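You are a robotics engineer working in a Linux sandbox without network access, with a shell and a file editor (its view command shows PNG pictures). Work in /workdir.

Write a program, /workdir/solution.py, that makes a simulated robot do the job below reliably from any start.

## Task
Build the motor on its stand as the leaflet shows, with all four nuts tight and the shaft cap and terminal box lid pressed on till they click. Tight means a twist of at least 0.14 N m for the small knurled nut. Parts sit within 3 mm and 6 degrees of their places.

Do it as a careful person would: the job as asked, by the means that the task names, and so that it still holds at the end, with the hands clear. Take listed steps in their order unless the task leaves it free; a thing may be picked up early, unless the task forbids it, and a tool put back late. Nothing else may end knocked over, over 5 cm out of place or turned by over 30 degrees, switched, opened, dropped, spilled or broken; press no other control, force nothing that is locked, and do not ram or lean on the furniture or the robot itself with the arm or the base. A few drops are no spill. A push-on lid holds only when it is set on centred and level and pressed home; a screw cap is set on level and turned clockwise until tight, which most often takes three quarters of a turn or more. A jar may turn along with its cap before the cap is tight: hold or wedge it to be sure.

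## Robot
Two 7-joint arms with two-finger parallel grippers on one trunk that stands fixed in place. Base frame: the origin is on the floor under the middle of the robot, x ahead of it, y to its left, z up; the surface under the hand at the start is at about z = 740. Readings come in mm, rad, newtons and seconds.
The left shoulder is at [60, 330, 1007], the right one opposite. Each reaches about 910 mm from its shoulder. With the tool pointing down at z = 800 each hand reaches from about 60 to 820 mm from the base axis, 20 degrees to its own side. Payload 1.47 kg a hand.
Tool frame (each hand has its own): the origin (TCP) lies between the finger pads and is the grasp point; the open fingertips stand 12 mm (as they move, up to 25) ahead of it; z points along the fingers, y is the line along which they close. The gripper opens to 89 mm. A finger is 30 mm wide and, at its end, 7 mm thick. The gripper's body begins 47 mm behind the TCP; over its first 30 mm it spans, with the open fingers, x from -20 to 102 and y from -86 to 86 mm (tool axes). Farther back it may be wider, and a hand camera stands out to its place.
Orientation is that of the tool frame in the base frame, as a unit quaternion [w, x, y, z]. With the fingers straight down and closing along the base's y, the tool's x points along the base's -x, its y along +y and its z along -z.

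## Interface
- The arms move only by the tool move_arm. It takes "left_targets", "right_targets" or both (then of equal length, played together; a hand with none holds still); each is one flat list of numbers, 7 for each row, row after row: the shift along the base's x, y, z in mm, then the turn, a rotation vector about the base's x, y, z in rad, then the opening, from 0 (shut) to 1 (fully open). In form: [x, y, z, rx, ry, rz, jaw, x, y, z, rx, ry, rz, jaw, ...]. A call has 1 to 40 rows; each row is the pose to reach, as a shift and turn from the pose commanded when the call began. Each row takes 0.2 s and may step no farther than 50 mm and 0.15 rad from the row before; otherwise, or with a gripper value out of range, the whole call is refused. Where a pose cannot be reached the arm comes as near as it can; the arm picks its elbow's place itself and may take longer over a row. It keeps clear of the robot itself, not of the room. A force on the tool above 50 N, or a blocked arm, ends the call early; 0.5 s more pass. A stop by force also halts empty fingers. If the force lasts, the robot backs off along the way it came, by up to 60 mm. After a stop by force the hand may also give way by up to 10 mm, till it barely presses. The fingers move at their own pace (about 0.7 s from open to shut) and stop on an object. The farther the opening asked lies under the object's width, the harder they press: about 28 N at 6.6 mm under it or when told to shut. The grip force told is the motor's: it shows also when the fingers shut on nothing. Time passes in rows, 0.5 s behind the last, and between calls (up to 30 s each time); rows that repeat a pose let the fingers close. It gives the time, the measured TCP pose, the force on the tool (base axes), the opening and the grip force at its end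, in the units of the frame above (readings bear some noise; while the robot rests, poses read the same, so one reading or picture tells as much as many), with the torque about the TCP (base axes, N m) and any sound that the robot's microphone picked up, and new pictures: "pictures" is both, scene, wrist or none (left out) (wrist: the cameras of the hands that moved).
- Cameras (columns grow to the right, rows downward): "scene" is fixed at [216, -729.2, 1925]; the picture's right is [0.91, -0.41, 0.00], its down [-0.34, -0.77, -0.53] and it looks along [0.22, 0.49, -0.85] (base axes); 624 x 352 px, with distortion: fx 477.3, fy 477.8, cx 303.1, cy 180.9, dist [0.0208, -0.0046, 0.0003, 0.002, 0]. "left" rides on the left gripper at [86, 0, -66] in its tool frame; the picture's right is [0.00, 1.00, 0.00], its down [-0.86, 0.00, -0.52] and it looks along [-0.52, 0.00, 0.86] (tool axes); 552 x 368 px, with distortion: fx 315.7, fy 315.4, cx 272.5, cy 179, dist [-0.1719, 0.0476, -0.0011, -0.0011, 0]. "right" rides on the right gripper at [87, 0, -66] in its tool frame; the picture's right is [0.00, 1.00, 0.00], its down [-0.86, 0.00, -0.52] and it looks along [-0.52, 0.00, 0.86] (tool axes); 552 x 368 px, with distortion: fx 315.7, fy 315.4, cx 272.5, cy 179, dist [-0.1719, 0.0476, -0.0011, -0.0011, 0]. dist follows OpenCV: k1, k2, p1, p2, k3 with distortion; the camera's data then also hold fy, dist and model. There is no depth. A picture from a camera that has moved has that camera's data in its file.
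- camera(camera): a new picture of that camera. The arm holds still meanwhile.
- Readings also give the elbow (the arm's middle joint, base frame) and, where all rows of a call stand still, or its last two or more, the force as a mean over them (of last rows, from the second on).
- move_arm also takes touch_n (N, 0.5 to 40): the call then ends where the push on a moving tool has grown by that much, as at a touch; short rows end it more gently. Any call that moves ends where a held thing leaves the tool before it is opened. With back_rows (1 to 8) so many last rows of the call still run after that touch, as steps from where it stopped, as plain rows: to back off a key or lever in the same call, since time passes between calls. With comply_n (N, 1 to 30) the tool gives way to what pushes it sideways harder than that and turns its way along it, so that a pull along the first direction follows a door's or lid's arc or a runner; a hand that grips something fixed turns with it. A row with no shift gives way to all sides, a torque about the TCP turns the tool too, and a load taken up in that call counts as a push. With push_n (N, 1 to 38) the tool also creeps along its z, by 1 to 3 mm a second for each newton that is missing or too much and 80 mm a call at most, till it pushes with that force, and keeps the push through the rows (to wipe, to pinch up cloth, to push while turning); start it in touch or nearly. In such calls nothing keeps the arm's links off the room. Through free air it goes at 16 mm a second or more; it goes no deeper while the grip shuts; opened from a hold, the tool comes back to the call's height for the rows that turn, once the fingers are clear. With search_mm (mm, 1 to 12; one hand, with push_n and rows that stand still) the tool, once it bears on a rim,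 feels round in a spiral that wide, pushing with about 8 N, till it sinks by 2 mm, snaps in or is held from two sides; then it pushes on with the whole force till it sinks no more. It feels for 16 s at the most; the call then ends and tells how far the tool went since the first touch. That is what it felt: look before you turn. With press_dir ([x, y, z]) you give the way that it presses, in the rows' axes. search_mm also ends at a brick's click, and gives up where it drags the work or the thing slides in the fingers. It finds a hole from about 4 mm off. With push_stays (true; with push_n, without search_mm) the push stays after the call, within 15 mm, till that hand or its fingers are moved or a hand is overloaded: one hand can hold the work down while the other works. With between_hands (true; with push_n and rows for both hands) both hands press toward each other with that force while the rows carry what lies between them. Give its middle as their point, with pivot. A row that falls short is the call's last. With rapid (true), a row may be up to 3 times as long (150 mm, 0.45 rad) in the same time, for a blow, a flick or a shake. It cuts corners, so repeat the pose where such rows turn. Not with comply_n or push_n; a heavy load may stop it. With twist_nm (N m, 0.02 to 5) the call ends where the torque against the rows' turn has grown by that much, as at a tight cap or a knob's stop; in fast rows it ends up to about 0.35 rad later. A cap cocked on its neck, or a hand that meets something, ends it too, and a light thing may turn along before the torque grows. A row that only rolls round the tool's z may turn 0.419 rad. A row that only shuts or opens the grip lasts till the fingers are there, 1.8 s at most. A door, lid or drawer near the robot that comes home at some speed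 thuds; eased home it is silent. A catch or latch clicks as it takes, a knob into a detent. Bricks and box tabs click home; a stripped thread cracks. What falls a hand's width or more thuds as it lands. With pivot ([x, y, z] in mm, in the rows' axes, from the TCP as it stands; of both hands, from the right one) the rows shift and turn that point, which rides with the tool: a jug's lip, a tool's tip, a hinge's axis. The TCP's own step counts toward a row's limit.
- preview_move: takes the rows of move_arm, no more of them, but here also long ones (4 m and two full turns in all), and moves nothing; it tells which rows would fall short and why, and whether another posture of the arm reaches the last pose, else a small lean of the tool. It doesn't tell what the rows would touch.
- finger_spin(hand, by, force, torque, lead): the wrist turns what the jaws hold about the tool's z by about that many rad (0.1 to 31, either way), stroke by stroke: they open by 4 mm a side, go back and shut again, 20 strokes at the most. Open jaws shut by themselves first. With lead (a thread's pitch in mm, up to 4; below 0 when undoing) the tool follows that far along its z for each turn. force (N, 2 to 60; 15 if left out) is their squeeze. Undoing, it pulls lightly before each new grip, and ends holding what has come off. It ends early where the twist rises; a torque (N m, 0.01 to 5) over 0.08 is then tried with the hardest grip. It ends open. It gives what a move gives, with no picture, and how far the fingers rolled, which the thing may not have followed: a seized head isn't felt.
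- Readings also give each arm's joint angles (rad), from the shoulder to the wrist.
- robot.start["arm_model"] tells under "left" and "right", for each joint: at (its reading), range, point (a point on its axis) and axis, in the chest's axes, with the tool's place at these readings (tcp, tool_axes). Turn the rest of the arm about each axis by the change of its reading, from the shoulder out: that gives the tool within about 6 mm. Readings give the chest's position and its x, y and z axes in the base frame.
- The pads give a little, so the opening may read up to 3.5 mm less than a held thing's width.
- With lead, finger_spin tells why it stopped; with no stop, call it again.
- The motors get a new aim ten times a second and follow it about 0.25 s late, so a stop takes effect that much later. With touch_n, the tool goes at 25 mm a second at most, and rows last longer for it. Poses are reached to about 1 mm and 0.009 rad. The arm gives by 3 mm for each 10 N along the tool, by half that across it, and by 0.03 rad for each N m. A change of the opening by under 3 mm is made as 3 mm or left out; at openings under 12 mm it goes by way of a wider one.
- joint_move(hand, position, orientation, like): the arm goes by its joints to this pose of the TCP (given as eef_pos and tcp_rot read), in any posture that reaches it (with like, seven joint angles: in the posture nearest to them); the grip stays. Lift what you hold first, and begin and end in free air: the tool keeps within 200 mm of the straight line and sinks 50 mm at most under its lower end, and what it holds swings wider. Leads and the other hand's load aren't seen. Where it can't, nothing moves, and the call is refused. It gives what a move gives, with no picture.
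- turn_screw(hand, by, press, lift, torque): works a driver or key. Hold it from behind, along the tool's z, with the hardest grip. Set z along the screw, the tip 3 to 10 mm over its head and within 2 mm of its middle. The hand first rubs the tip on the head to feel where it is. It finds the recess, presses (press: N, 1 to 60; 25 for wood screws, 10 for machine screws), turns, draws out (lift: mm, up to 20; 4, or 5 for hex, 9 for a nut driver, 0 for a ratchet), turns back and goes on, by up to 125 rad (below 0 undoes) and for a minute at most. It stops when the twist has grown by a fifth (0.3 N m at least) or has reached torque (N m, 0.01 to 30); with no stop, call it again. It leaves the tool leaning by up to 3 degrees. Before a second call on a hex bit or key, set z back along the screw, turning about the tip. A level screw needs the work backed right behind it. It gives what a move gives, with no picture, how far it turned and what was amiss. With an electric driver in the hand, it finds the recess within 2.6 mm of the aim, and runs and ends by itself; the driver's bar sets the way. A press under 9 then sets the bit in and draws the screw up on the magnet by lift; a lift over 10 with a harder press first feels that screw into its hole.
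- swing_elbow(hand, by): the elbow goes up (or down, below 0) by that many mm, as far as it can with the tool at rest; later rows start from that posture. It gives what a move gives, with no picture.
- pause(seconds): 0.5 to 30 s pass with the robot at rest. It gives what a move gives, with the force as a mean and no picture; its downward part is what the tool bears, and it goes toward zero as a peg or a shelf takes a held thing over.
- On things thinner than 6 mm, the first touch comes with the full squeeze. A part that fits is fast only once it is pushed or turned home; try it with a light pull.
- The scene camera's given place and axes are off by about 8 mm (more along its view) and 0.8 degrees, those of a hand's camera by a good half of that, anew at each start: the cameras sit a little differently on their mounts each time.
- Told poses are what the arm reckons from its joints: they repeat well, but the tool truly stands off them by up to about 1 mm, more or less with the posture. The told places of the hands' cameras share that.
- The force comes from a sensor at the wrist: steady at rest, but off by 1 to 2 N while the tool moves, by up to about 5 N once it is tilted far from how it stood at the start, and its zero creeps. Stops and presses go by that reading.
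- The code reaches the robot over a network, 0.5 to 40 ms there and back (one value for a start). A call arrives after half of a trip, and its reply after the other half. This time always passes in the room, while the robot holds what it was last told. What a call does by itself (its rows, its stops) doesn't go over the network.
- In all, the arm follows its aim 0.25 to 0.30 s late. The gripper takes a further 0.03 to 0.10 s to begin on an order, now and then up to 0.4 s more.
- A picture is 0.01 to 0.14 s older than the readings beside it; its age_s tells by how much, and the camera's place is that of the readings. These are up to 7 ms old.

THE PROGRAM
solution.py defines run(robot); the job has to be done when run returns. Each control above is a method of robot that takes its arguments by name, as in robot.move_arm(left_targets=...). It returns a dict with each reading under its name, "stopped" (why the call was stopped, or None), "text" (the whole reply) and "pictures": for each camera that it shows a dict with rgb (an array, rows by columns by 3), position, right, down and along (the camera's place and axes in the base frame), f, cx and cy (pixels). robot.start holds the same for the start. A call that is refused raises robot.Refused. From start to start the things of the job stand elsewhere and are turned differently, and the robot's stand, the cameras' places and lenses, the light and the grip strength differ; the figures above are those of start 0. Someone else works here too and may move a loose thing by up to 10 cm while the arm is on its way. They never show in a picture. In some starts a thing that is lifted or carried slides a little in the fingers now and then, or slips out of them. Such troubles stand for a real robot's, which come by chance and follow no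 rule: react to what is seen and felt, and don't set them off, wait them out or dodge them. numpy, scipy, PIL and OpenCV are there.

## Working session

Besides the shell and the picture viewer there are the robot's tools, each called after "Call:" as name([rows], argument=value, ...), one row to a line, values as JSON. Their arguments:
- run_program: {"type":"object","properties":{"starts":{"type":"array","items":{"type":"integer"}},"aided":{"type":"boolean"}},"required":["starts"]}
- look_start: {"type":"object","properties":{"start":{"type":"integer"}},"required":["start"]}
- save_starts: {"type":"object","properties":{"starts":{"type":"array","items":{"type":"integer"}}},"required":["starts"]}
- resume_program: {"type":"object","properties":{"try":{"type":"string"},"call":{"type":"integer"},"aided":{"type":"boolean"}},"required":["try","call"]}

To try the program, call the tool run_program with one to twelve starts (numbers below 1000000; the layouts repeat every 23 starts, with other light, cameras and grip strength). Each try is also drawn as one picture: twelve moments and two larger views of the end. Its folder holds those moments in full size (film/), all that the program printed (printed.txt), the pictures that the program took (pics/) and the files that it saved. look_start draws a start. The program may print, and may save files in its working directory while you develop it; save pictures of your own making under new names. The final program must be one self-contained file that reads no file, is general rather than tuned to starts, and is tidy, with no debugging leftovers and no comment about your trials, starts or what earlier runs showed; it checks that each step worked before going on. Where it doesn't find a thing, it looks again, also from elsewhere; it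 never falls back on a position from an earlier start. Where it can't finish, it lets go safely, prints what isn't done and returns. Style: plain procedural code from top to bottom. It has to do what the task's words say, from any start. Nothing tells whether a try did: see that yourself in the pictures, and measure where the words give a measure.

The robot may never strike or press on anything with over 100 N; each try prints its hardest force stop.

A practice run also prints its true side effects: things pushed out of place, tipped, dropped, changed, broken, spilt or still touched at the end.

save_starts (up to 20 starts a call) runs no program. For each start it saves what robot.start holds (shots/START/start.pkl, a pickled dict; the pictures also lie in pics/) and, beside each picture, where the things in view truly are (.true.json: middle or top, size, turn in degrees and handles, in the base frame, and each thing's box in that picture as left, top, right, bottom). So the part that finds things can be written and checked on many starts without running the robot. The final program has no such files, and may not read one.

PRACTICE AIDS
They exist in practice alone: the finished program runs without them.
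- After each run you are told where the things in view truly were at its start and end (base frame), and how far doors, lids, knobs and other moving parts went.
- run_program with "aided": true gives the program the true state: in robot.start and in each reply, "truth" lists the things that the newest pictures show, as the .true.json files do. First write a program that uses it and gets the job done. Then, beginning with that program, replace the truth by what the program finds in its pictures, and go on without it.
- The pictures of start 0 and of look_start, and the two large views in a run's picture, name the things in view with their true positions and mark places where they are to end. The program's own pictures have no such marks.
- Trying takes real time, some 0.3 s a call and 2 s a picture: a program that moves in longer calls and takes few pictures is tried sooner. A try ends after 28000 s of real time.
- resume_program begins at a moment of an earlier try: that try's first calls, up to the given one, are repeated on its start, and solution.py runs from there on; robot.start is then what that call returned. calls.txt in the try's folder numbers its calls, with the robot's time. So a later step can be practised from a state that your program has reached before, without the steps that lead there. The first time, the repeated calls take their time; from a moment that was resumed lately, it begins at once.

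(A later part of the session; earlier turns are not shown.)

```bash
cd /workdir; cat src/90_job.py; cat src/80_handling.py
```

```text
# ---------------------------------------------------------------- the job

def free_hands(step):
    """After something went wrong: puts a held part aside, and draws empty fingers up and out."""
    for name, hand in hands.items():
        if hand["held"]:
            make_room(name)
            set_down(name, step)
        elif hand["p"][2] < TABLE + OVERHEAD - 20:
            open_fingers(name)
            rise(name, 50)


def follow_up(step):
    """Sees to a part that has left a hand, on purpose or not. True if it sits fast in its place."""
    name, place = state["released"]
    pose, seated = find_in_place(name, step) if apart(place, placed_at(step)[0]) < 10 else (None, False)
    if seated and (state["fast"] or step.kind not in FASTENED):
        return True
    state["fast"] = False
    if pose and step.kind == "nut":
        yaw = way_in(name, step, 0, obstacles(loose_things()))[1] - STROKE
        travel(name, tool_place(placed_at(step, 145)[0], yaw, 0, 30), yaw, 0, 30)
        screw_down(name, step)
        open_fingers(name)
        return False
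    state["released"] = None
    if pose:
        note_part(step.kind, (pose[0], rz(heading(pose[1][:, 0]))))
    else:
        look_near(step.kind, place)
    return False


def bring(step):
    """Takes the step's part to its place, or else to where it can be taken better."""
    part, name, yaw, pitch, direct = approach(step)
    grasp(name, part, yaw, pitch)
    if direct:
        set_in(name, step)
    else:
        set_down(name, step)


def do_step(step):
    state.update(released=None, fast=False)
    troubles, pending = [], False
    for _ in range(90):
        try:
            if pending:
                free_hands(step)
            pending = False
            if not state["released"]:
                bring(step)
            elif follow_up(step):
                return
        except Trouble as trouble:
            troubles.append(trouble)
            pending = True
            if len(troubles) > 30 or str(troubles).count("wasn't found") > 1:
                raise
    raise Trouble("the %s didn't get into its place" % step.kind)


def begin(robot):
    state.clear()
    state.update(robot=robot, done=0, parts=[], supports=[], fast=False)
    for name in ("right", "left"):
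        hands[name] = dict(offset=np.zeros(3), aim=tool_axes(0, 0), yaw=0.0, pitch=0.0, jaw=1.0, held=None,
                           mount=upright(0, 0, 0))
    read(robot.start)
    for name in hands:
        unwind(name)
    survey()
    draw_stand_near()


def run(robot):
    try:
        begin(robot)
        for step in STEPS[state["done"]:]:
            do_step(step)
            state["done"] += 1
    except Trouble as trouble:
        print("Not done: %s (%s)." % (", ".join(step.kind for step in STEPS[state["done"]:]), trouble))
        with suppress(Trouble):
            free_hands(STEPS[state["done"]])
    for name in hands:
        with suppress(Trouble):
            park(name)
# ---------------------------------------------------------------- taking the parts

def approach(step):
    """Brings a hand over the step's part, and looks until the part lies where the hand expects it."""
    kind = step.kind
    for attempt in range(8):
        if not any(part["kind"] == kind for part in state["parts"]):
            look_everywhere(kind)
        parts = [part for part in state["parts"] if part["kind"] == kind]
        if not parts:
            break
        part = min(parts, key=lambda part: apart(part["pose"][0], placed_at(step)[0]) * (1 + len(part["missed"])))
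        if not parts[-1]["missed"] and parts[-1].get("put aside"):
            part = parts[-1]
        name, yaw, pitch, direct = plan_grasp(part, step)
        make_room(name)
        gap, spot = max(open_gap(PARTS[kind]), 60), spot_under(kind, part["pose"])
        above = np.r_[grip_tips(kind, part["pose"], yaw, pitch)[:2], top_of(kind, part["pose"]) + 32 + abs(pitch) / 4]
        above = raised_clear(tool_place(above, yaw, pitch, gap), yaw, pitch, gap)
        part["missed"].append((yaw, pitch))
        travel(name, within_reach(name, above, yaw, pitch), yaw, pitch, gap)
        part["missed"].pop()
        if leans(kind, part["pose"]) or kind == "rotor" and tilt_of(part["pose"]):
            return part, name, yaw, pitch, direct
        pose, quality = identify(snap(name), kind, spot, 12, part["pose"])
        off, turned = np.linalg.norm(pose[0] - part["pose"][0]), np.degrees(turn_vector(pose[1] @ part["pose"][1].T))
        if quality > 0.2:
            part["pose"] = pose
            if off < 5 and np.linalg.norm(turned) < 8:
                return part, name, yaw + turned[2], pitch, direct
        if attempt % 3 == 2:
            look_again(part)
        elif quality <= 0.2:
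            forget_part(part)
            look_near(kind, spot)
    raise Trouble("the %s wasn't found" % kind)


def close_on(name, kind, pose, size):
    """Closes the fingers on a loose part; to pinch a flat washer up, they press on what it lies on."""
    if kind == "washer" and not on_support(kind, pose) and not leans(kind, pose):
        move(name, rest=5, push_n=16)
        reply = move(name, gap=size.width - 3, rest=5, push_n=16)
    else:
        reply = move(name, gap=size.width - size.squeeze, rest=2)
    return -4 < hands[name]["gap"] - size.width < 2.2 and reply[name + "_gripper_force"] >= 1.5


def draw_clear(name, part):
    """Sets the shut fingertips on a part that is hemmed in, and draws it toward the open."""
    maps, rim = obstacles(loose_things(part) + built_things()), rim_of(MODEL[part["kind"]], part["pose"])
    top = rim[rim[:, 2] > rim[:, 2].max() - 1].mean(0)
    way = min((rz(angle) @ (30, 0, 0) for angle in ANY),
              key=lambda way: sum(crowding(rim + way * share, maps) for share in (0.4, 0.8, 1.4)))
    poses = [(wrist_yaw(name, top, heading(way) + yaw), pitch) for yaw, pitch in grid(QUARTERS, range(-30, 31, 10))]
    yaw, pitch = min(poses, key=lambda pose: awkward(name, top, *pose, 0, 30, maps) + abs(pose[1])
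                     + abs(wrap(pose[0] - heading(way), 180)) / 9)
    place = tool_place(top, yaw, pitch, 0)
    travel(name, raised_clear(place + (0, 0, 20), yaw, pitch, 0), yaw, pitch, 0)
    if move(name, [(place - (0, 0, 8), yaw, pitch)], touch_n=4)["stopped"] and hands[name]["p"][2] < place[2] + 5:
        shift(name, (0, 0, -2))
        shift(name, way, touch_n=20, step=4)
    rise(name, 50)


def grasp(name, part, yaw, pitch):
    """Goes down round a loose part by touch, grips it and lifts it."""
    hand, kind, pose = hands[name], part["kind"], part["pose"]
    tips, size = grip_tips(kind, pose, yaw, pitch), size_for(kind, pose, pitch)
    place = tool_place(tips, yaw, pitch, size.width)
    above = place + (0, 0, top_of(kind, pose) + 10 + abs(pitch) / 4 - tips[2])
    move(name, gap=open_gap(size))
    settle(name, raised_clear(above, yaw, pitch, open_gap(size), part), yaw, pitch)
    if not move(name, [(place, yaw, pitch)], touch_n=6)["stopped"] and hand["p"][2] > place[2] + 1:
        move(name, [(place, yaw, pitch)], touch_n=6)
    part["missed"].append((yaw, pitch))
    blocked = hand["p"][2] > place[2] + 3
    if blocked or not close_on(name, kind, pose, size):
        move(name, gap=open_gap(size), rest=2)
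        rise(name, 50)
        if blocked and len(part["missed"]) > 2 and not on_support(kind, pose):
            draw_clear(name, part)
        look_again(part)
        raise Trouble("the fingers didn't get hold of the %s" % kind)
    place, axes = compose(invert((hand["p"], hand["R"])), pose)
    hand.update(held=(place * (1, 0, 1), axes), kind=kind)
    forget_part(part)
    if on_support(kind, pose):
        state["supports"].append((MODEL[SUPPORT[kind][0]], pose))
    elif way_out(kind, pose).any():
        check_hold(name, shift(name, way_out(kind, pose) + (0, 0, 3), touch_n=10, step=4))
    rise(name, 55 if kind == "rotor" else 25)


def level_pitch(name):
    return level_of(hands[name]["held"][1])


def place_for(name, foot, yaw, pitch):
    """Where the TCP is when the held part's foot is at this place."""
    return foot - tool_axes(yaw, pitch) @ hands[name]["held"][0]


def foot_height(name):
    return held_pose(name)[0][2] - TABLE


def lower(name, z, push):
    """Lowers the held part toward z till it meets something, allowing for the arm's give. Gives its foot's height."""
    check_hold(name, shift(name, (0, 0, z - 4 - 0.8 * push - foot_height(name)), touch_n=push, step=4))
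    return foot_height(name)


def open_fingers(name):
    move(name, gap=hands[name]["gap"] + 8, rest=2)


def set_down(name, step):
    """Puts the held part aside, to be taken again: upright if the hand can slant so far, else on its side."""
    level = level_pitch(name)
    pitches = [level + turned for turned in (0, -90, 90, -180, 180)]
    pitch = next(pitch for pitch in pitches if LEANED_OVER - 3 < pitch < LEANED_BACK + 3)
    pose, yaw = plan_set_down(name, step, pitch)
    above, z = 51 if step.kind == "rotor" else 26, pose[0][2] - TABLE
    place = raised_clear(place_for(name, pose[0] + (0, 0, above), yaw, pitch), yaw, pitch, hands[name]["gap"])
    travel(name, place + (0, 0, 4), yaw, pitch)
    settle(name, place, yaw, pitch)
    if not feel_in(name, step._replace(seat=z - 5, caught=z + 24, push=4), 4.0):
        rise(name, above)
        raise Trouble("the %s can't be put down" % step.kind)
    open_fingers(name)
    hands[name]["held"] = None
    note_part(step.kind, pose)
    state["parts"][-1]["put aside"] = True
    rise(name, above + 14)


# ---------------------------------------------------------------- setting the parts in

def measure_hold(name, view):
    """Finds the part in the fingers anew: where it was gripped, or else slid down and swung round."""
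    hand = hands[name]
    kind, level = hand["kind"], rz(hand["yaw"])
    model, pivot, square, long = MODEL[kind], PARTS[kind].tips + 3, kind in SQUARE, kind == "rotor"
    expected = compose(view["tool"], hand["held"])
    pose, share = fit([view], model, expected, (0.1 if long else 0.7, 0.3, 0.1, 0, 0, square), (), level, pivot)
    swings = np.arange(-45, 46) if long else np.arange(-24, 25, 12)
    slid = search(view, model, expected, grid([0], [0], np.arange(-15, 5, 0.5), [0], swings, [0]), level, pivot)
    slid, slid_share = fit([view], model, slid, (0.2, 0.3, 1, 0, 0.5, square), (), level, pivot)
    swung = not long and lean_of(expected[1].T @ slid[1]) > 6
    if slid_share > max(share + 0.2 - 0.06 * apart(pose[0], expected[0]), 0.55 * swung):
        pose = slid
    hand["held"] = compose(invert(view["tool"]), pose)
    if swung and pose is slid:
        raise Trouble("the %s has swung round in the fingers" % kind)


def follow_stand(view, others):
    """Fits the stand's pose anew, for this hand and posture. Gives the share of its edges that were found."""
    steps = np.arange(-4, 4.1)
    crept = search(view, MODEL["stand"], state["stand"], grid(steps, steps, [0], [0], [0], steps / 2), others=others)
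    (stand, share), (crept, crept_share) = (fit([view], MODEL["stand"], pose, (1, 1, 0, 0, 0, 0.5), others)
                                            for pose in (state["stand"], crept))
    state["stand"] = crept if crept_share > share + 0.08 else stand
    return max(share, crept_share)


def find_stand_again(name):
    """Looks from high up for a stand that has been moved."""
    for turned in (30, 150):
        view, old = look_at(name, state["stand"][0] + (0, 0, 55), 400, turned, -12), state["stand"]
        for size, angle, blur in ((110, 32, 2.5), (12, 6, 1.0)):
            steps = np.linspace(-size, size, 45)
            moves = grid(steps, steps, [0], [0], [0], np.linspace(-angle, angle, 11))
            state["stand"] = search(view, MODEL["stand"], state["stand"], moves, others=motor(), blur=blur)
        if follow_stand(view, motor()) > 0.4:
            return
        state["stand"] = old
    raise Trouble("the stand wasn't found")


def line_up(name, step):
    """Brings the held part over its place, looks at both, and lines them up."""
    hand = hands[name]
    for _ in range(4):
        pitch = level_pitch(name)
        yaw = way_in(name, step, pitch, obstacles(loose_things()))[1]
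        travel(name, place_for(name, placed_at(step, step.hover + 3)[0], yaw, pitch), yaw, pitch)
        view = snap(name)
        measure_hold(name, view)
        if follow_stand(view, motor() + [(MODEL[step.kind], held_pose(name))]) < 0.31:
            find_stand_again(name)
        elif abs(level_pitch(name) - pitch) < 6:
            break
    else:
        raise Trouble("the %s can't be lined up" % step.kind)
    if step.kind in SQUARE:
        yaw = hand["yaw"] + wrap(heading(state["stand"][1][:, 0]) - heading(held_pose(name)[1][:, 0]), 90)
    if step.kind == "rotor":
        pitch = level_pitch(name)
    settle(name, place_for(name, placed_at(step, step.hover - 4)[0], yaw, pitch), yaw, pitch)


def feel_in(name, step, sidestep):
    """Lowers the held part by touch. Where it meets a rim, tries again sidestep mm to each side."""
    hand = hands[name]
    middle = hand["p"]
    for angle in range(0, 420 if sidestep else 1, 60):
        if angle:
            rise(name, 5)
            aside = np.r_[middle[:2], hand["p"][2]] + rz(angle) @ (sidestep, 0, 0)
            settle(name, aside, hand["yaw"], hand["pitch"])
        if lower(name, step.seat, step.push) < step.caught or state["fast"]:
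            return True
    return False


def press_home(name, step):
    """Pushes a part that is in the rest of its way, as hard as the grip allows."""
    if step.kind in FASTENED:
        for push in (12, 20):
            if not state["fast"]:
                lower(name, step.seat, push)
    elif foot_height(name) > step.seat + 2:
        lower(name, step.seat, 2 * step.push)


def start_thread(name, step):
    """Gives the nut its first turn under a light push. True if it then holds against a pull."""
    check_hold(name, roll(name, -STROKE, push_n=4))
    start = foot_height(name)
    reply = shift(name, (0, 0, 8), touch_n=6, step=1)
    check_hold(name, reply)
    return bool(reply["stopped"]) and foot_height(name) < min(start + 2.5, step.caught + 1.5)


def screw_down(name, step):
    """Runs the nut down its stud stroke by stroke, and tightens it."""
    hand, width = hands[name], PARTS["nut"].width
    last_yaw = hand["yaw"]
    for stroke in range(11):
        roll(name, STROKE, before=width + 8.5)
        if stroke == 0:
            settle(name, tool_place(placed_at(step, 123.5)[0], 0, 0, width), hand["yaw"], 0)
        if roll(name, -STROKE, before=width - 3.6, twist_nm=0.08)["stopped"]:
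            break
    for torque in (0.22, 0.19, 0.17):
        state["fast"] = "torque" in (call("finger_spin", hand=name, by=4.0, lead=1.0, torque=torque)["stopped"] or "")
        hand["jaw"] = hand["gap"] / FULL_GAP
        if not state["fast"] or hand["yaw"] < last_yaw:
            roll(name, last_yaw + STROKE / 2 - hand["yaw"], before=width + 10)
        if state["fast"]:
            break


def tamp(name, step):
    """Presses a part that was let go above its seat down with the fingertips, till it lies flush or clicks."""
    hand, fastened = hands[name], step.kind in FASTENED
    gap, yaw, pitch = 4 if fastened else 14, hand["yaw"], hand["pitch"]
    top = np.r_[state["released"][1][:2], TABLE + step.seat + PARTS[step.kind].height]
    flush = tool_place(top, yaw, pitch, gap)
    for push in (8, 16, 30):
        move(name, [(flush + (0, 0, 14), yaw, pitch)], step=15)
        move(name, gap=gap)
        move(name, [(flush - (0, 0, 4 + 0.8 * push), yaw, pitch)], touch_n=push, step=4)
        if state["fast"] if fastened else hand["p"][2] < flush[2] + 1.5:
            break
    rise(name, 12)
    move(name, gap=open_gap(PARTS[step.kind]))


def set_in(name, step):
    """Lowers the held part into its place, makes it fast and lets go of it."""
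    for sidestep in (0, 0, 1.6, 3.0):
        line_up(name, step)
        if feel_in(name, step, sidestep) and (step.kind != "nut" or start_thread(name, step)):
            break
        rise(name, step.hover - foot_height(name))
    else:
        raise Trouble("the %s doesn't go in" % step.kind)
    if step.kind == "nut":
        release(name)
        screw_down(name, step)
        open_fingers(name)
        return
    press_home(name, step)
    loose = not state["fast"] if step.kind in FASTENED else step.kind == "bearing" and foot_height(name) > step.seat + 2
    release(name)
    open_fingers(name)
    if loose:
        tamp(name, step)


def find_in_place(name, step):
    """Looks at the step's place from above. Gives the part's pose there, if any, and whether that is its seat."""
    hand, part, model = hands[name], PARTS[step.kind], MODEL[step.kind]
    tips = placed_at(step, max(step.hover + part.tips, step.seat + part.height + 25))[0]
    yaw, pitch = hand["yaw"], hand["pitch"]
    travel(name, within_reach(name, tool_place(tips, yaw, pitch, hand["gap"]), yaw, pitch), yaw, pitch, within=np.inf)
    view, goal, others, square = snap(name), placed_at(step), built_things(), step.kind in SQUARE
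    follow_stand(view, motor() + [(model, goal)])
    goal = placed_at(step)
    share = fit([view], model, goal, (0.5, 0.5, 0.3, 0, 0, 2 * square), others)[1]
    aside = np.arange(-6, 7, 1.5) if step.hover < 100 else [0]
    pose = search(view, model, goal, grid(aside, aside, np.arange(2, step.hover - step.seat - 9, 0.7), [0], [0], [0]),
                  others=others)
    pose, high_share = fit([view], model, pose, (0.3, 0.3, 2, 3, 3, 2 * square), others)
    if high_share > max(share + 0.15, 0.72 if step.kind == "washer" else 0.55) and pose[0][2] > goal[0][2] + 3:
        return pose, False
    fell = state["released"][1][2] > TABLE + step.caught
    share *= min(2 * colour_share(view, step.kind, goal), 1) if fell else 1
    least = 0.25 if step.kind != "washer" else 0.1 if fell else -1
    return (goal, True) if share > least else (None, False)


def out_of_reach():
    """By how much the farthest place that needs an upright hand lies beyond both arms' reach."""
    places = [placed_at(step, step.hover + PARTS[step.kind].tips + 28)[0]
              for step in STEPS if not PARTS[step.kind].pitch]
    return max(min(stretch(name, place, 0, 0) for name in hands) for place in places) - REACH


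def slide_stand(name, way):
    """Takes the empty stand by its farthest stud in reach, with one finger behind it, and draws that along way."""
    options = []
    for x, y in STUDS:
        tips = compose(state["stand"], upright(x, y, 125))[0]
        for yaw in (wrist_yaw(name, tips, heading(way) + side) for side in (90, -90)):
            cost = 30 * strain(name, tool_place(tips, yaw, 0, 26), yaw, 0) + turning(name, tips, yaw)
            options.append((cost + tips @ unit(way), yaw, x, y))
    _, yaw, x, y = min(options)
    make_room(name)
    travel(name, tool_place(compose(state["stand"], upright(x, y, 130))[0], yaw, 0, 26), yaw, 0, 26)
    if follow_stand(snap(name), ()) < 0.4:
        return
    low = tool_place(compose(state["stand"], upright(x, y, 80))[0], yaw, 0, 26)
    if not move(name, [(low + (0, 0, 42), yaw, 0), (low, yaw, 0)], touch_n=8)["stopped"]:
        move(name, gap=0, rest=2)
        shift(name, way, touch_n=38, step=4)
        move(name, gap=26, rest=2)
    rise(name, 50)


def draw_stand_near():
    """Where the far studs are out of reach, slides the stand toward an arm, by 4 cm at the most."""
    (home, home_axes), free = state["stand"], obstacles(loose_things())[0]
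    name = nearer_hand(home)
    inward = unit((shoulder(name) - home) * (1, 1, 0))
    for _ in range(6):
        (place, axes), beyond = state["stand"], out_of_reach()
        base = grid(np.linspace(-100, 100, 41), np.linspace(-65, 65, 27), [0]) @ axes.T + place
        ways = [home + length * rz(angle) @ inward - place
                for length, angle in grid(range(6, 41, 2), range(-30, 31, 10))]
        way = min(ways, key=lambda way: 10 * abs(beyond + 8 - way @ inward) + crowding(base + way, [free, 0 * free]))
        if beyond < 3 or way @ inward < 4 or abs(heading(home_axes.T @ axes[:, 0])) > 17:
            break
        slide_stand(name, unit(way) * min(np.linalg.norm(way) + 3, 26))
        find_stand_again(name)
```

```bash
cd /workdir; cat src/70_planning.py; cat src/60_survey.py; diff <(cat tmp/src_v2/[0-9]*.py) <(cat src/[0-9]*.py)
```

```text
# ---------------------------------------------------------------- choosing a hand and its pose

RELAY_COST = 60.0
# The hand slants this far each way with its fingertips on the table: a quarter turn in all.
LEANED_BACK, LEANED_OVER = 30, -60


@lru_cache(maxsize=None)
def hand_points(gap):
    """Points in layers through the fingers, the gripper's body with its camera, and the wrist."""
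    side = gap / 2 + 42
    solids = finger_model(gap) + [box(-24, 24, -side, side, 0, -47), box(20, 104, -48, 48, 0, -47)]
    solids += [box(88, 112, -30, 30, 0, -75)]
    solids += [box(-x, x, -y, y, 0, z) for z in (-80, -120, -170, -220) for x, y in ((46, 24), (24, 56))]
    return np.vstack([grid(*[np.linspace(a, b, int((b - a) / 12) + 2) for a, b in (size[0:2], size[2:4])], size[5:])
                      for _, _, size in solids])


def obstacles(things):
    """Two maps of the heights to stay above: with a narrow berth, and with a wide one."""
    heights = np.maximum(state["others"], heights_of(things, 2))
    return [ndimage.maximum_filter(heights + extra * (heights > 0), size) for size, extra in ((3, 4), (9, 12))]


def crowding(points, maps):
    """How deep points lie in the obstacles."""
    heights = np.maximum(points[:, 2] - TABLE, 0)
    narrow, wide = (np.clip(cells_at(plan, points) - heights, 0, 20).sum() for plan in maps)
    return 12 * np.sqrt(narrow) + np.sqrt(wide)


def carrying_way(name, place):
    """Places along a way that keeps a carried part over the bare table as far as it can, and how bad a fall
    would be at each."""
    hand, cells = hands[name], state["cells"]
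    risk = 1.0 + 10 * ((apart(cells, shoulder(name)) > 700) | (SIDE[name] * cells[..., 1] < -240))
    for area, weight, fade in ((heights_of(built_things(), 0) > 0, 7, 15), (pockets(22), 7, 15),
                               (heights_of(loose_things(), 0) > 0, 2, 15), (~state["bare"], 8, 30)):
        room = ndimage.distance_transform_edt(~area) * CELL - girth(hand["kind"])
        risk += weight * np.exp(-np.maximum(room, 0) / fade)
    stops = plan_points((hand["p"] + place) / 2, abs(hand["p"] - place)[:2] / 2 + 170, 36.0).reshape(-1, 3)
    stops = np.vstack([hand["p"], place, stops])
    cost = sum(cells_at(risk, stops[:, None] * t + stops * (1 - t)) for t in np.linspace(0.025, 0.975, 20)) / 20
    cost = cost * apart(stops[:, None], stops) + 30 * (1 - np.eye(len(stops)))
    corners = stops[[0, *np.unravel_index((cost[0][:, None] + cost + cost[1]).argmin(), cost.shape), 1]]
    places = resample(corners, np.r_[0, np.cumsum(apart(corners[1:], corners[:-1]) + 1e-6)], 200)
    return places, cells_at(risk, places)


def carrying_heights(name, poses):
    """How high the TCP has to be, at each pose of a way, for the hand and its part to pass over everything."""
    hand = hands[name]
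    points = np.vstack([hand_points(round(hand["gap"])), rim_of(MODEL[hand["kind"]], hand["held"])])
    built = ndimage.maximum_filter(heights_of(built_things(), 2), 5) + 6
    plan = np.maximum(np.maximum(obstacles(loose_things())[1], built), 26) + TABLE + 8
    heights = []
    for pose in poses:
        turned = points @ tool_axes(*pose[3:]).T
        heights.append((cells_at(plan, turned + pose[:3]) - turned[:, 2]).max())
    heights[0], heights[-1] = max(heights[0], poses[0][2]), max(heights[-1], poses[-1][2])
    return heights


def raised_clear(place, yaw, pitch, gap, but=None):
    """The place for the TCP, raised as far as it takes for the hand to be surely clear of all but one part."""
    points = hand_points(round(gap)) @ tool_axes(yaw, pitch).T + place
    depth = cells_at(obstacles(loose_things(but) + built_things())[0], points) + TABLE - points[:, 2]
    return place + (0, 0, max(depth.max(), 0))


def tool_place(tips, yaw, pitch, gap):
    """Where the TCP is when the fingertips are at this place."""
    return tips - tip_reach(gap) * tool_axes(yaw, pitch)[:, 2]


def awkward(name, tips, yaw, pitch, gap, lift, maps):
    """How bad it is to go down to this pose from lift above it."""
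    place = tool_place(tips, yaw, pitch, gap)
    points = hand_points(gap) @ tool_axes(yaw, pitch).T + place
    wrist = place - 247 * tool_axes(yaw, pitch)[:, 2]
    cramped = max(0, 230 - apart(wrist, shoulder(name))) + max(0, 240 - wrist[0]) if abs(pitch) > 20 else 0
    return 8 * strain(name, place + (0, 0, lift), yaw, pitch) + crowding(points, maps) + cramped


def turning(name, place, yaw):
    """A small cost for turning the wrist from where it is."""
    hand = hands[name]
    return abs(yaw - bearing(name, place) - hand["yaw"] + bearing(name, hand["p"])) / 30


def way_in(name, step, pitch, maps):
    """How awkward it is for this hand to set the step's part in, and its best yaw for that."""
    part = PARTS[step.kind]
    low = step.seat + 6 * (step.kind == "nut")
    tips = placed_at(step, low + part.tips)[0]
    yaws = [wrist_yaw(name, tips, heading(state["stand"][1][:, 0]) + yaw) for yaw in step.yaws]
    yaws = yaws or [bearing(name, tips) + 184 * SIDE[name] + STROKE / 2]
    return min((awkward(name, tips, yaw, pitch, part.width + 7, step.hover - low, maps) + turning(name, tips, yaw), yaw)
               for yaw in yaws)


def size_for(kind, pose, pitch):
    """A part's sizes for a grip at this pitch: straight from above, a fallen rotor is taken by its cage."""
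    return ROTOR_CAGE if kind == "rotor" and tilt_of(pose) and not pitch else PARTS[kind]


def open_gap(size):
    return min(size.width + 10, FULL_GAP)


def way_out(kind, pose):
    """The shortest way into the open for a part that lies on or against the stand's foot."""
    place, axes = state["stand"]
    at = (middle_of(kind, pose) - place) @ axes
    depth = (118, 83) - abs(at[:2])
    side = depth.argmin()
    return axes[:, side] * np.sign(at[side]) * max(depth[side], 0) * (at[2] < 32)


def grip_tips(kind, pose, yaw, pitch):
    """Where the fingertips go to take a loose part. They hold it off their middle where they
    slant, nearer to their lower corner, and where the stand is in their way."""
    size, axes = size_for(kind, pose, pitch), tool_axes(yaw, pitch)
    tips = pose[0] + (pose[1][:, 2] * size.waist + 5 * axes[:, 2] if tilt_of(pose) else pose[1][:, 2] * size.tips)
    if on_support(kind, pose):
        return tips
    slope = abs(axes[2, 0])
    lowest = spot_under(kind, pose)[2] + 15 * slope + (-1.5 if kind == "washer" else 0.8)
    aside = np.sign(axes[2, 0]) * np.clip((lowest - tips[2]) / slope, 0, 9) if slope > 0.05 else 0
    tips = tips + axes[:, 0] * np.clip(aside + 1.5 * way_out(kind, pose) @ axes[:, 0], -10, 10)
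    return np.r_[tips[:2], max(tips[2], lowest)]


def level_of(axes):
    """The pitch at which a part is upright that has these axes in the tool's frame."""
    return np.degrees(np.arctan2(-axes[0, 2], -axes[2, 2]))


def leaning_cost(kind, pose, yaw, pitch):
    """How badly a grip suits a leaning part: the fingers should lie along its axis and close square on it."""
    axes = tool_axes(yaw, pitch).T @ pose[1]
    square = abs(axes[1, :2]).max() if kind in SQUARE else np.hypot(*axes[1, :2])
    level = level_of(axes)
    return 1.5 * abs(level) + 250 * np.arccos(min(square, 1)) + 100 * (not LEANED_OVER <= level <= LEANED_BACK)


def grips_for(kind, pose):
    """The yaws and pitches that suit a part, each with the cost of its slant. A fallen part is taken
    so slanted that a quarter turn of the hand rights it, or else straight, to be laid elsewhere first."""
    if leans(kind, pose):
        grips = grid(heading(pose[1][:, 2]) + np.arange(0, 360, 10), range(LEANED_OVER, LEANED_BACK + 1, 10))
        return [(yaw, pitch, leaning_cost(kind, pose, yaw, pitch)) for yaw, pitch in grips]
    if tilt_of(pose) == 180:
        return [(yaw, pitch, 100 * (pitch == 0)) for yaw in ANY for pitch in (LEANED_OVER, LEANED_BACK, 0)]
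    if tilt_of(pose) == 90:
        top = heading(pose[1][:, 2])
        return [(top, LEANED_OVER, 0), (top + 180, LEANED_BACK, 30), (top, 0, 100), (top + 180, 0, 100)]
    yaws, pitches = QUARTERS if kind in SQUARE else ANY, range(-20, 21, 5)
    if kind == "washer" and on_support(kind, pose):
        yaws = 80, 90, 100, 260, 270, 280
    elif kind == "washer":
        yaws, pitches = np.add(ANY, np.random.uniform(0, 15)), (-8, 8)
    return [(heading(pose[1][:, 0]) + yaw, pitch, 1.5 * abs(pitch)) for yaw in yaws for pitch in pitches]


def grasp_cost(name, kind, pose, yaw, pitch, maps):
    tips, gap = grip_tips(kind, pose, yaw, pitch), open_gap(size_for(kind, pose, pitch))
    distance = np.linalg.norm(tips - shoulder(name))
    return awkward(name, tips, yaw, pitch, gap, 55, maps) + turning(name, tips, yaw) + distance / 50


def plan_grasp(part, step):
    """The hand, yaw and pitch to take a part with, and whether that hand can set it in so."""
    kind, pose = part["kind"], part["pose"]
    at_stand, at_part = obstacles(loose_things(part)), obstacles(loose_things(part) + built_things())
    relay = 5 * RELAY_COST if kind == "washer" else np.inf if on_support(kind, pose) else RELAY_COST
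    relay += min(way_in(name, step, 0, at_stand)[0] for name in hands)
    options, plain = [], lean_of(pose[1]) < 1 and not way_out(kind, pose).any()
    for name in hands:
        setting = {}
        for yaw, pitch, slant in grips_for(kind, pose):
            level = round(level_of(tool_axes(yaw, pitch).T @ pose[1]))
            if level not in setting:
                fits = abs(level) <= PARTS[kind].pitch and (kind in SUPPORT or plain)
                setting[level] = way_in(name, step, level, at_stand)[0] if fits else np.inf
            yaw = wrist_yaw(name, pose[0], yaw)
            missed = sum(abs(wrap(yaw - a, 180)) < 25 and abs(pitch - b) < 15 for a, b in part["missed"])
            cost = grasp_cost(name, kind, pose, yaw, pitch, at_part) + slant + 50 * missed ** 2
            options.append((cost + min(setting[level], relay), name, yaw, pitch, setting[level] <= relay))
    return min(options)[1:]


def free_spots(name, step, maps):
    """(cost, spot) for spots on the table that this hand reaches, and the hand that is to set the part in."""
    at_stand = obstacles(loose_things())
    setter = min(hands, key=lambda other: way_in(other, step, 0, at_stand)[0] - 20 * (other == name))
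    cells = state["cells"]
    room = ndimage.distance_transform_edt((maps[0] == 0) & state["bare"]) * CELL - PARTS[step.kind].radius
    cost = 400 / np.clip(room, 0.1, 70) + apart(cells, hands[name]["p"]) / 150
    for other in (name, setter):
        cost += np.maximum(abs(apart(cells, shoulder(other)) - 490) - 170, 0)
        cost += np.maximum(-SIDE[other] * cells[..., 1] - 220, 0)
    return [(-score, spot) for score, spot in peaks_of(-cost, cells, -np.inf, 15)[:6]]


def plan_set_down(name, step, pitch):
    """The pose in which to put the held part aside, so that it can be taken again, and the hand's yaw for that."""
    kind, held, gap = step.kind, hands[name]["held"], round(hands[name]["gap"])
    maps = obstacles(loose_things() + built_things())
    if kind == "rotor" and abs(pitch - level_of(held[1])) < 45:
        spots = [(0, pose[0]) for model, pose in state["supports"] if model is MODEL["rotor holder"]][-1:]
    else:
        spots = free_spots(name, step, maps)
    options = []
    for cost, spot in spots:
        for yaw in (wrist_yaw(name, spot, yaw) for yaw in ANY):
            axes = tool_axes(yaw, pitch)
            pose = laid_on(kind, spot, axes @ held[1])
            tips = pose[0] - axes @ held[0] + tip_reach(gap) * axes[:, 2]
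            total = cost + awkward(name, tips, yaw, pitch, gap + 10, 55, maps) + turning(name, spot, yaw)
            if tilt_of(pose) == 90:
                total += crowding(rim_of(MODEL[kind], pose), maps)
                total += min(grasp_cost(name, kind, pose, wrist_yaw(name, spot, a), b, maps) + slant
                             for a, b, slant in grips_for(kind, pose)[:2])
            options.append((total, yaw, pose))
    if not options:
        raise Trouble("there is no place to put the %s down" % kind)
    _, yaw, pose = min(options, key=lambda option: option[0])
    return pose, yaw


# ---------------------------------------------------------------- looking over the table

CELL = 4.0
WHOLE_TABLE = (540, 0), (360, 580)
FAIR_FIT = {kind: 0.28 if kind in ("rotor", "stator") else 0.4 for kind in PARTS}

# Places beside the stand to look at: ahead and to the hand's side of it, the hand's turn against the arm, its pitch.
SURVEYS = [[(-60, 220, 150, -15), (120, 230, 30, -10), (0, 380, 30, -20)],
           [(-180, 60, 200, -25), (-110, 320, 110, -20), (40, 400, 70, -15), (160, 60, 50, -10), (100, 220, 25, -5)]]


def look_at(name, target, distance, turned, pitch):
    """A view of target from about this distance, turn against the arm and pitch, as far as the arm allows."""
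    options = []
    for a, b in grid(range(20, 341, 10), range(-30, 26, 5)):
        yaw = bearing(name, target) + SIDE[name] * a
        place = target - tool_axes(yaw, b) @ (CAMERA_PLACE + CAMERA_AXES[:, 2] * distance)
        cost = abs(a - turned) + 3 * abs(b - pitch) + 60 * strain(name, place, yaw, b)
        options.append((cost + 20 * max(0, TABLE + OVERHEAD - 10 - place[2]), tuple(place), yaw, b))
    _, place, yaw, pitch = min(options)
    gap = None if hands[name]["held"] else FULL_GAP
    make_room(name)
    travel(name, within_reach(name, np.array(place), yaw, pitch), yaw, pitch, gap, np.inf)
    return snap(name)


def meet_stand(name):
    """Finds the stand, if it isn't known yet, and calibrates this hand's camera on it. Gives the views taken."""
    far = []
    for x, y, least in ((570, 40, 0.58), (690, -60, 0.5), (470, -60, 0.3), (660, 120, 0.3)):
        hands[name]["mount"] = upright(0, 0, 0)
        far.append(look_at(name, np.array([x, y * SIDE[name], TABLE]), 450, 30, -12))
        score, stand = (1.0, state["stand"]) if "stand" in state else find_stand(far)
        if score < least:
            continue
        views = far + [look_at(name, stand[0] + (0, 0, 55), 240, turned, pitch)
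                       for turned, pitch in ((30, -10), (100, 0), (180, 0), (260, 0))]
        for half_turn in (0, 180):
            hands[name]["mount"] = upright(0, 0, 0)
            found, share = calibrate(name, views, (stand[0], rz(half_turn) @ stand[1]), 2 if "stand" in state else 10)
            if share > 0.5:
                state["stand"] = found
                return views
        state.pop("stand", None)
    raise Trouble("the stand wasn't found")


def placed_at(step, z=None):
    return compose(state["stand"], upright(step.x, step.y, step.seat if z is None else z))


def motor():
    """Models and poses of the parts that are built in so far."""
    return [(MODEL[step.kind], placed_at(step)) for step in STEPS[:state["done"]]]


def built_things():
    return motor() + [(MODEL["stand"], state["stand"])]


def loose_things(but=None):
    """Models and poses of the loose parts and the empty supports, but for one part with its own support."""
    things = [(loose_model(part["kind"], part["pose"]), part["pose"]) for part in state["parts"] if part is not but]
    return things + [(model, pose) for model, pose in state["supports"]
                     if not but or np.linalg.norm(pose[0] - but["pose"][0]) > 8]


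def cells_at(plan, points):
    """The values of a plan of the table under these points."""
    index = np.clip(np.rint((points - state["cells"][0, 0])[..., :2] / CELL).astype(int), 0, np.subtract(plan.shape, 1))
    return plan[index[..., 0], index[..., 1]]


def heights_of(things, margin):
    """For each cell of the table's plan, how high these things reach there."""
    cells = state["cells"].reshape(-1, 3)
    heights = np.zeros(len(cells))
    for model, pose in things:
        near = np.flatnonzero(apart(cells, pose[0]) < 150 + margin)
        for solid in model:
            covered = near[hidden([solid], pose, cells[near] - (0, 0, 30), pose[0] + (0, 0, 1e6), -margin)]
            heights[covered] = np.maximum(heights[covered], rim_of([solid], pose)[:, 2].max() - TABLE)
    return heights.reshape(state["cells"].shape[:2])


def pockets(radius):
    """The cells about the stand's cup and terminal box, from which nothing can be taken out."""
    return np.any([apart(state["cells"], placed_at(step)[0]) < radius for step in STEPS[-2:]], axis=0)


def map_table(views):
    """Maps how high all else on the table may reach: up to where some view shows the bare table behind.
    Above a hand's width, only the leaflet is left, and that leans back."""
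    cells = state["cells"] = plan_points((560, 0), (440, 640), CELL)
    heights, solid = np.zeros(cells.shape[:2]), np.ones(cells.shape[:2], bool)
    for z in range(0, 280, 20):
        solid &= seen_free(views, cells + (0, 0, z), 0) < 0.4
        heights[solid] = z + 20
    heights[ndimage.binary_fill_holes(heights_of(loose_things() + built_things(), 14) > 0)] = 0
    heights = ndimage.grey_opening(heights, 3)
    bare = ndimage.binary_opening(heights == 0, iterations=2)
    hull = cv2.convexHull(cv2.findNonZero(bare.astype(np.uint8)))
    table = cv2.fillConvexPoly(np.zeros(bare.shape, np.uint8), hull, 1)
    heights = np.minimum(heights, 90 + 2.5 * CELL * ndimage.distance_transform_edt(heights > 0))
    state.update(bare=bare, others=heights * ndimage.binary_erosion(table, iterations=3),
                 likely=0.35 + 0.25 * table + 0.4 * ndimage.binary_dilation(bare, iterations=3))


def is_clear(kind, foot):
    """Whether such a part would fit in here, on the table and between the things that are known."""
    if "likely" in state and cells_at(state["likely"], foot) < 0.5:
        return False
    if (abs((foot - state["stand"][0]) @ state["stand"][1])[:2] < (106, 71)).all():
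        return False
    return all(apart(foot, part["pose"][0]) > 0.8 * (PARTS[kind].radius + PARTS[part["kind"]].radius)
               for part in state["parts"])


def note_part(kind, pose):
    state["parts"].append(dict(kind=kind, pose=pose, missed=[]))


def forget_part(part):
    state["parts"] = [other for other in state["parts"] if other is not part]


def missing(kind):
    needed = sum(step.kind == kind for step in STEPS[state["done"]:])
    return needed - sum(part["kind"] == kind for part in state["parts"])


def add_parts(views, centre, half_sizes):
    """Adds to the known parts those that are missing and stand upright in the views."""
    points = plan_points(centre, half_sizes, 2.0)
    free = seen_free(views, points, 0)
    for kind in filter(missing, LOOKS):
        spots = [spot for spot in spots_of(views, kind, points, free) if is_clear(kind, spot[1])]
        found, least = [], 0.08 if kind == "capacitor" else 0.18
        for score, foot in spots[:missing(kind) + 2]:
            fits = [locate(view, kind, upright(*foot), 14, True) for view in best_views(views, kind, foot)[:3]]
            pose, quality = max(fits, key=lambda result: result[1])
            found.append((score * quality, quality, pose))
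        for merit, quality, pose in sorted(found, key=lambda result: -result[0]):
            if missing(kind) and quality > 0.36 and merit > least and is_clear(kind, pose[0]):
                note_part(kind, pose)


def look_around(name, plan):
    return [look_at(name, state["stand"][0] + (x, y * SIDE[name], 0), 400, turned, pitch)
            for x, y, turned, pitch in plan]


def take_stock(views):
    add_parts(views, *WHOLE_TABLE)
    map_table(views)


def survey():
    """Finds the stand and the parts; where one is missing, looks again from elsewhere."""
    views = []
    for name in hands:
        views += meet_stand(name) + look_around(name, SURVEYS[0])
    take_stock(views)
    if any(map(missing, PARTS)):
        take_stock(views + [view for name in hands for view in look_around(name, SURVEYS[1])])


def stray_spots(views, kind, centre, half_sizes):
    """Spots, on the table or on what stands there, with a part's colour that no known thing explains."""
    colour, size = LOOKS[kind][0][0][0], min(girth(kind), PARTS[kind].radius)
    known = [(loose_model(part["kind"], part["pose"]), part["pose"]) for part in state["parts"]]
    known += [thing for thing in motor() if thing[0] is MODEL[kind]] + state["supports"] * (colour == "brass")
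    rims = [rim + 3 * np.sign(rim - rim.mean(0)) for rim in (rim_of(*thing) for thing in known)]
    points = plan_points(centre, half_sizes, 2.0)
    points[..., 2] += cells_at(ndimage.median_filter(heights_of(built_things() + state["supports"], 0), 3), points)
    views, tops = [dict(view, ignore=rims) for view in views], points + (0, 0, min(size * 1.3, PARTS[kind].height))
    plan, radius = plan_of(views, colour, tops) * plan_of(views, "no table", tops), radii(2 * size, 2.0)
    score = mean_under(plan, radius <= size) - mean_under(plan, (radius > 1.4 * size) & (radius < 2 * size))
    if kind == "washer":
        score += mean_under(plan, radius <= size) - 1.6 * mean_under(plan, radius < 8)
    score *= np.where(points[..., 2] > TABLE, 0.6, 1.0) * ~cells_at(pockets(36), points)
    score *= cells_at(state["likely"], points) ** 2 / (1 + apart(points, (*centre[:2], 0)) / 600)
    return [spot for _, spot in peaks_of(score, points, 0.08, 2 * size)]


def has_moved(views, part):
    """Whether the views show the bare table right through most of a part."""
    rim = rim_of(MODEL[part["kind"]], part["pose"])
    return seen_free(views, 0.7 * rim + 0.3 * rim.mean(0)).mean() > 0.6


def is_new(kind, pose):
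    """Whether a find is neither a known part, nor sunk into anything, nor a corner of a wooden support."""
    middle, rim = middle_of(kind, pose), rim_of(MODEL[kind], pose)
    known = [middle_of(part["kind"], part["pose"]) for part in state["parts"]]
    known += [middle_of(step.kind, placed_at(step)) for step in STEPS[:state["done"]] if step.kind == kind]
    solids = built_things() + [(MODEL[part["kind"]], part["pose"]) for part in state["parts"]]
    if LOOKS[kind][0][0][0] == "brass" and cells_at(heights_of(state["supports"], 4), middle) > 0:
        return False
    return (rim[:, 2].min() > TABLE - 6 and all(np.linalg.norm(middle - other) > 12 for other in known)
            and all(hidden(*solid, rim, rim + 0.01, 1.5).mean() < 0.12 for solid in solids))


def nearer_hand(place):
    return min(hands, key=lambda name: apart(place, shoulder(name)))


def examine(kind, spot):
    """Looks at what may be a fallen part from three sides. Gives its pose and how well it fits."""
    name = nearer_hand(spot)
    views = [look_at(name, spot + (0, 0, girth(kind) / 2), 240, turned, -5) for turned in (40, 140, 240)]
    pose, quality = fit_fallen(views, kind, spot, built_things())
    return pose, quality * is_new(kind, pose) * cells_at(state["likely"], middle_of(kind, pose))


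def review(views, kind, centre, half_sizes, least):
    """Finds anew the parts that have moved, and examines whatever may be a fallen part of this kind."""
    moved = [part for part in state["parts"]
             if apart(part["pose"][0], (*centre[:2], 0)) < 150 and has_moved(views, part)]
    for part in moved:
        forget_part(part)
    add_parts(views, centre, half_sizes)
    finds = []
    for spot in stray_spots(views, kind, centre, half_sizes)[:4 * (missing(kind) > 0)]:
        finds.append(examine(kind, spot))
        if finds[-1][1] > 1.4 * FAIR_FIT[kind]:
            break
    pose, quality = max(finds, key=lambda find: find[1], default=(None, 0))
    if quality > least:
        note_part(kind, pose)
    for part in moved:
        if missing(part["kind"]):
            state["parts"].append(part)


def look_near(kind, place):
    name, target = nearer_hand(place), np.r_[place[:2], TABLE]
    views = [look_at(name, target, 380, turned, pitch) for turned, pitch in ((40, -15), (170, -10))]
    review(views, kind, target, (190, 190), FAIR_FIT[kind])


def look_everywhere(kind):
    views = [view for name in hands for plan in SURVEYS for view in look_around(name, plan)]
    review(views, kind, *WHOLE_TABLE, 0.24)


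def look_again(part):
    """Finds out anew where a part is, and how it lies."""
    kind, spot = part["kind"], spot_under(part["kind"], part["pose"])
    forget_part(part)
    pose, quality = examine(kind, spot)
    if quality > FAIR_FIT[kind]:
        note_part(kind, pose)
    else:
        look_near(kind, spot)
    for found in state["parts"]:
        if found["kind"] == kind and apart(middle_of(kind, found["pose"]), spot) < 12:
            found["missed"] = part["missed"]


223a224
> ROTOR_CAGE = PARTS["rotor"]._replace(width=40.6, waist=54.0)
1316,1317c1317,1323
< def open_gap(kind):
<     return min(PARTS[kind].width + 10, FULL_GAP)
---
> def size_for(kind, pose, pitch):
>     """A part's sizes for a grip at this pitch: straight from above, a fallen rotor is taken by its cage."""
>     return ROTOR_CAGE if kind == "rotor" and tilt_of(pose) and not pitch else PARTS[kind]
> 
> 
> def open_gap(size):
>     return min(size.width + 10, FULL_GAP)
1332c1338
<     size, axes = PARTS[kind], tool_axes(yaw, pitch)
---
>     size, axes = size_for(kind, pose, pitch), tool_axes(yaw, pitch)
1366,1367c1372
<         grips = [(top, LEANED_OVER, 0), (top + 180, LEANED_BACK, 30)]
<         return grips if kind == "rotor" else grips + [(top, 0, 100), (top + 180, 0, 100)]
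---
>         return [(top, LEANED_OVER, 0), (top + 180, LEANED_BACK, 30), (top, 0, 100), (top + 180, 0, 100)]
1369,1370c1374,1377
<     if kind == "washer":
<         yaws, pitches = ((80, 90, 100, 260, 270, 280), pitches) if on_support(kind, pose) else (ANY, (-8, 8))
---
>     if kind == "washer" and on_support(kind, pose):
>         yaws = 80, 90, 100, 260, 270, 280
>     elif kind == "washer":
>         yaws, pitches = np.add(ANY, np.random.uniform(0, 15)), (-8, 8)
1375c1382
<     tips = grip_tips(kind, pose, yaw, pitch)
---
>     tips, gap = grip_tips(kind, pose, yaw, pitch), open_gap(size_for(kind, pose, pitch))
1377c1384
<     return awkward(name, tips, yaw, pitch, open_gap(kind), 55, maps) + turning(name, tips, yaw) + distance / 50
---
>     return awkward(name, tips, yaw, pitch, gap, 55, maps) + turning(name, tips, yaw) + distance / 50
1384c1391
<     relay = {"rotor": np.inf, "washer": 5 * RELAY_COST}.get(kind, RELAY_COST)
---
>     relay = 5 * RELAY_COST if kind == "washer" else np.inf if on_support(kind, pose) else RELAY_COST
1416c1423
<     kind, held = step.kind, hands[name]["held"]
---
>     kind, held, gap = step.kind, hands[name]["held"], round(hands[name]["gap"])
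1418c1425
<     if kind == "rotor":
---
>     if kind == "rotor" and abs(pitch - level_of(held[1])) < 45:
1427,1428c1434,1435
<             tips = pose[0] - axes @ held[0] + tip_reach(PARTS[kind].width) * axes[:, 2]
<             total = cost + awkward(name, tips, yaw, pitch, open_gap(kind), 55, maps) + turning(name, spot, yaw)
---
>             tips = pose[0] - axes @ held[0] + tip_reach(gap) * axes[:, 2]
>             total = cost + awkward(name, tips, yaw, pitch, gap + 10, 55, maps) + turning(name, spot, yaw)
1429a1437
>                 total += crowding(rim_of(MODEL[kind], pose), maps)
1455c1463
<         gap, spot = open_gap(kind) if kind == "stator" else 60, spot_under(kind, part["pose"])
---
>         gap, spot = max(open_gap(PARTS[kind]), 60), spot_under(kind, part["pose"])
1461c1469
<         if leans(kind, part["pose"]):
---
>         if leans(kind, part["pose"]) or kind == "rotor" and tilt_of(part["pose"]):
1477c1485
< def close_on(name, kind, pose):
---
> def close_on(name, kind, pose, size):
1479d1486
<     size = PARTS[kind]
1508,1509c1515,1516
<     tips = grip_tips(kind, pose, yaw, pitch)
<     place = tool_place(tips, yaw, pitch, PARTS[kind].width)
---
>     tips, size = grip_tips(kind, pose, yaw, pitch), size_for(kind, pose, pitch)
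>     place = tool_place(tips, yaw, pitch, size.width)
1511,1512c1518,1519
<     move(name, gap=open_gap(kind))
<     settle(name, raised_clear(above, yaw, pitch, open_gap(kind), part), yaw, pitch)
---
>     move(name, gap=open_gap(size))
>     settle(name, raised_clear(above, yaw, pitch, open_gap(size), part), yaw, pitch)
1517,1518c1524,1525
<     if blocked or not close_on(name, kind, pose):
<         move(name, gap=open_gap(kind), rest=2)
---
>     if blocked or not close_on(name, kind, pose, size):
>         move(name, gap=open_gap(size), rest=2)
1708c1715
<     move(name, gap=open_gap(step.kind))
---
>     move(name, gap=open_gap(PARTS[step.kind]))
1749c1756,1758
<     least = 0.25 if step.kind != "washer" else 0.1 if state["released"][1][2] > TABLE + step.caught else -1
---
>     fell = state["released"][1][2] > TABLE + step.caught
>     share *= min(2 * colour_share(view, step.kind, goal), 1) if fell else 1
>     least = 0.25 if step.kind != "washer" else 0.1 if fell else -1
```

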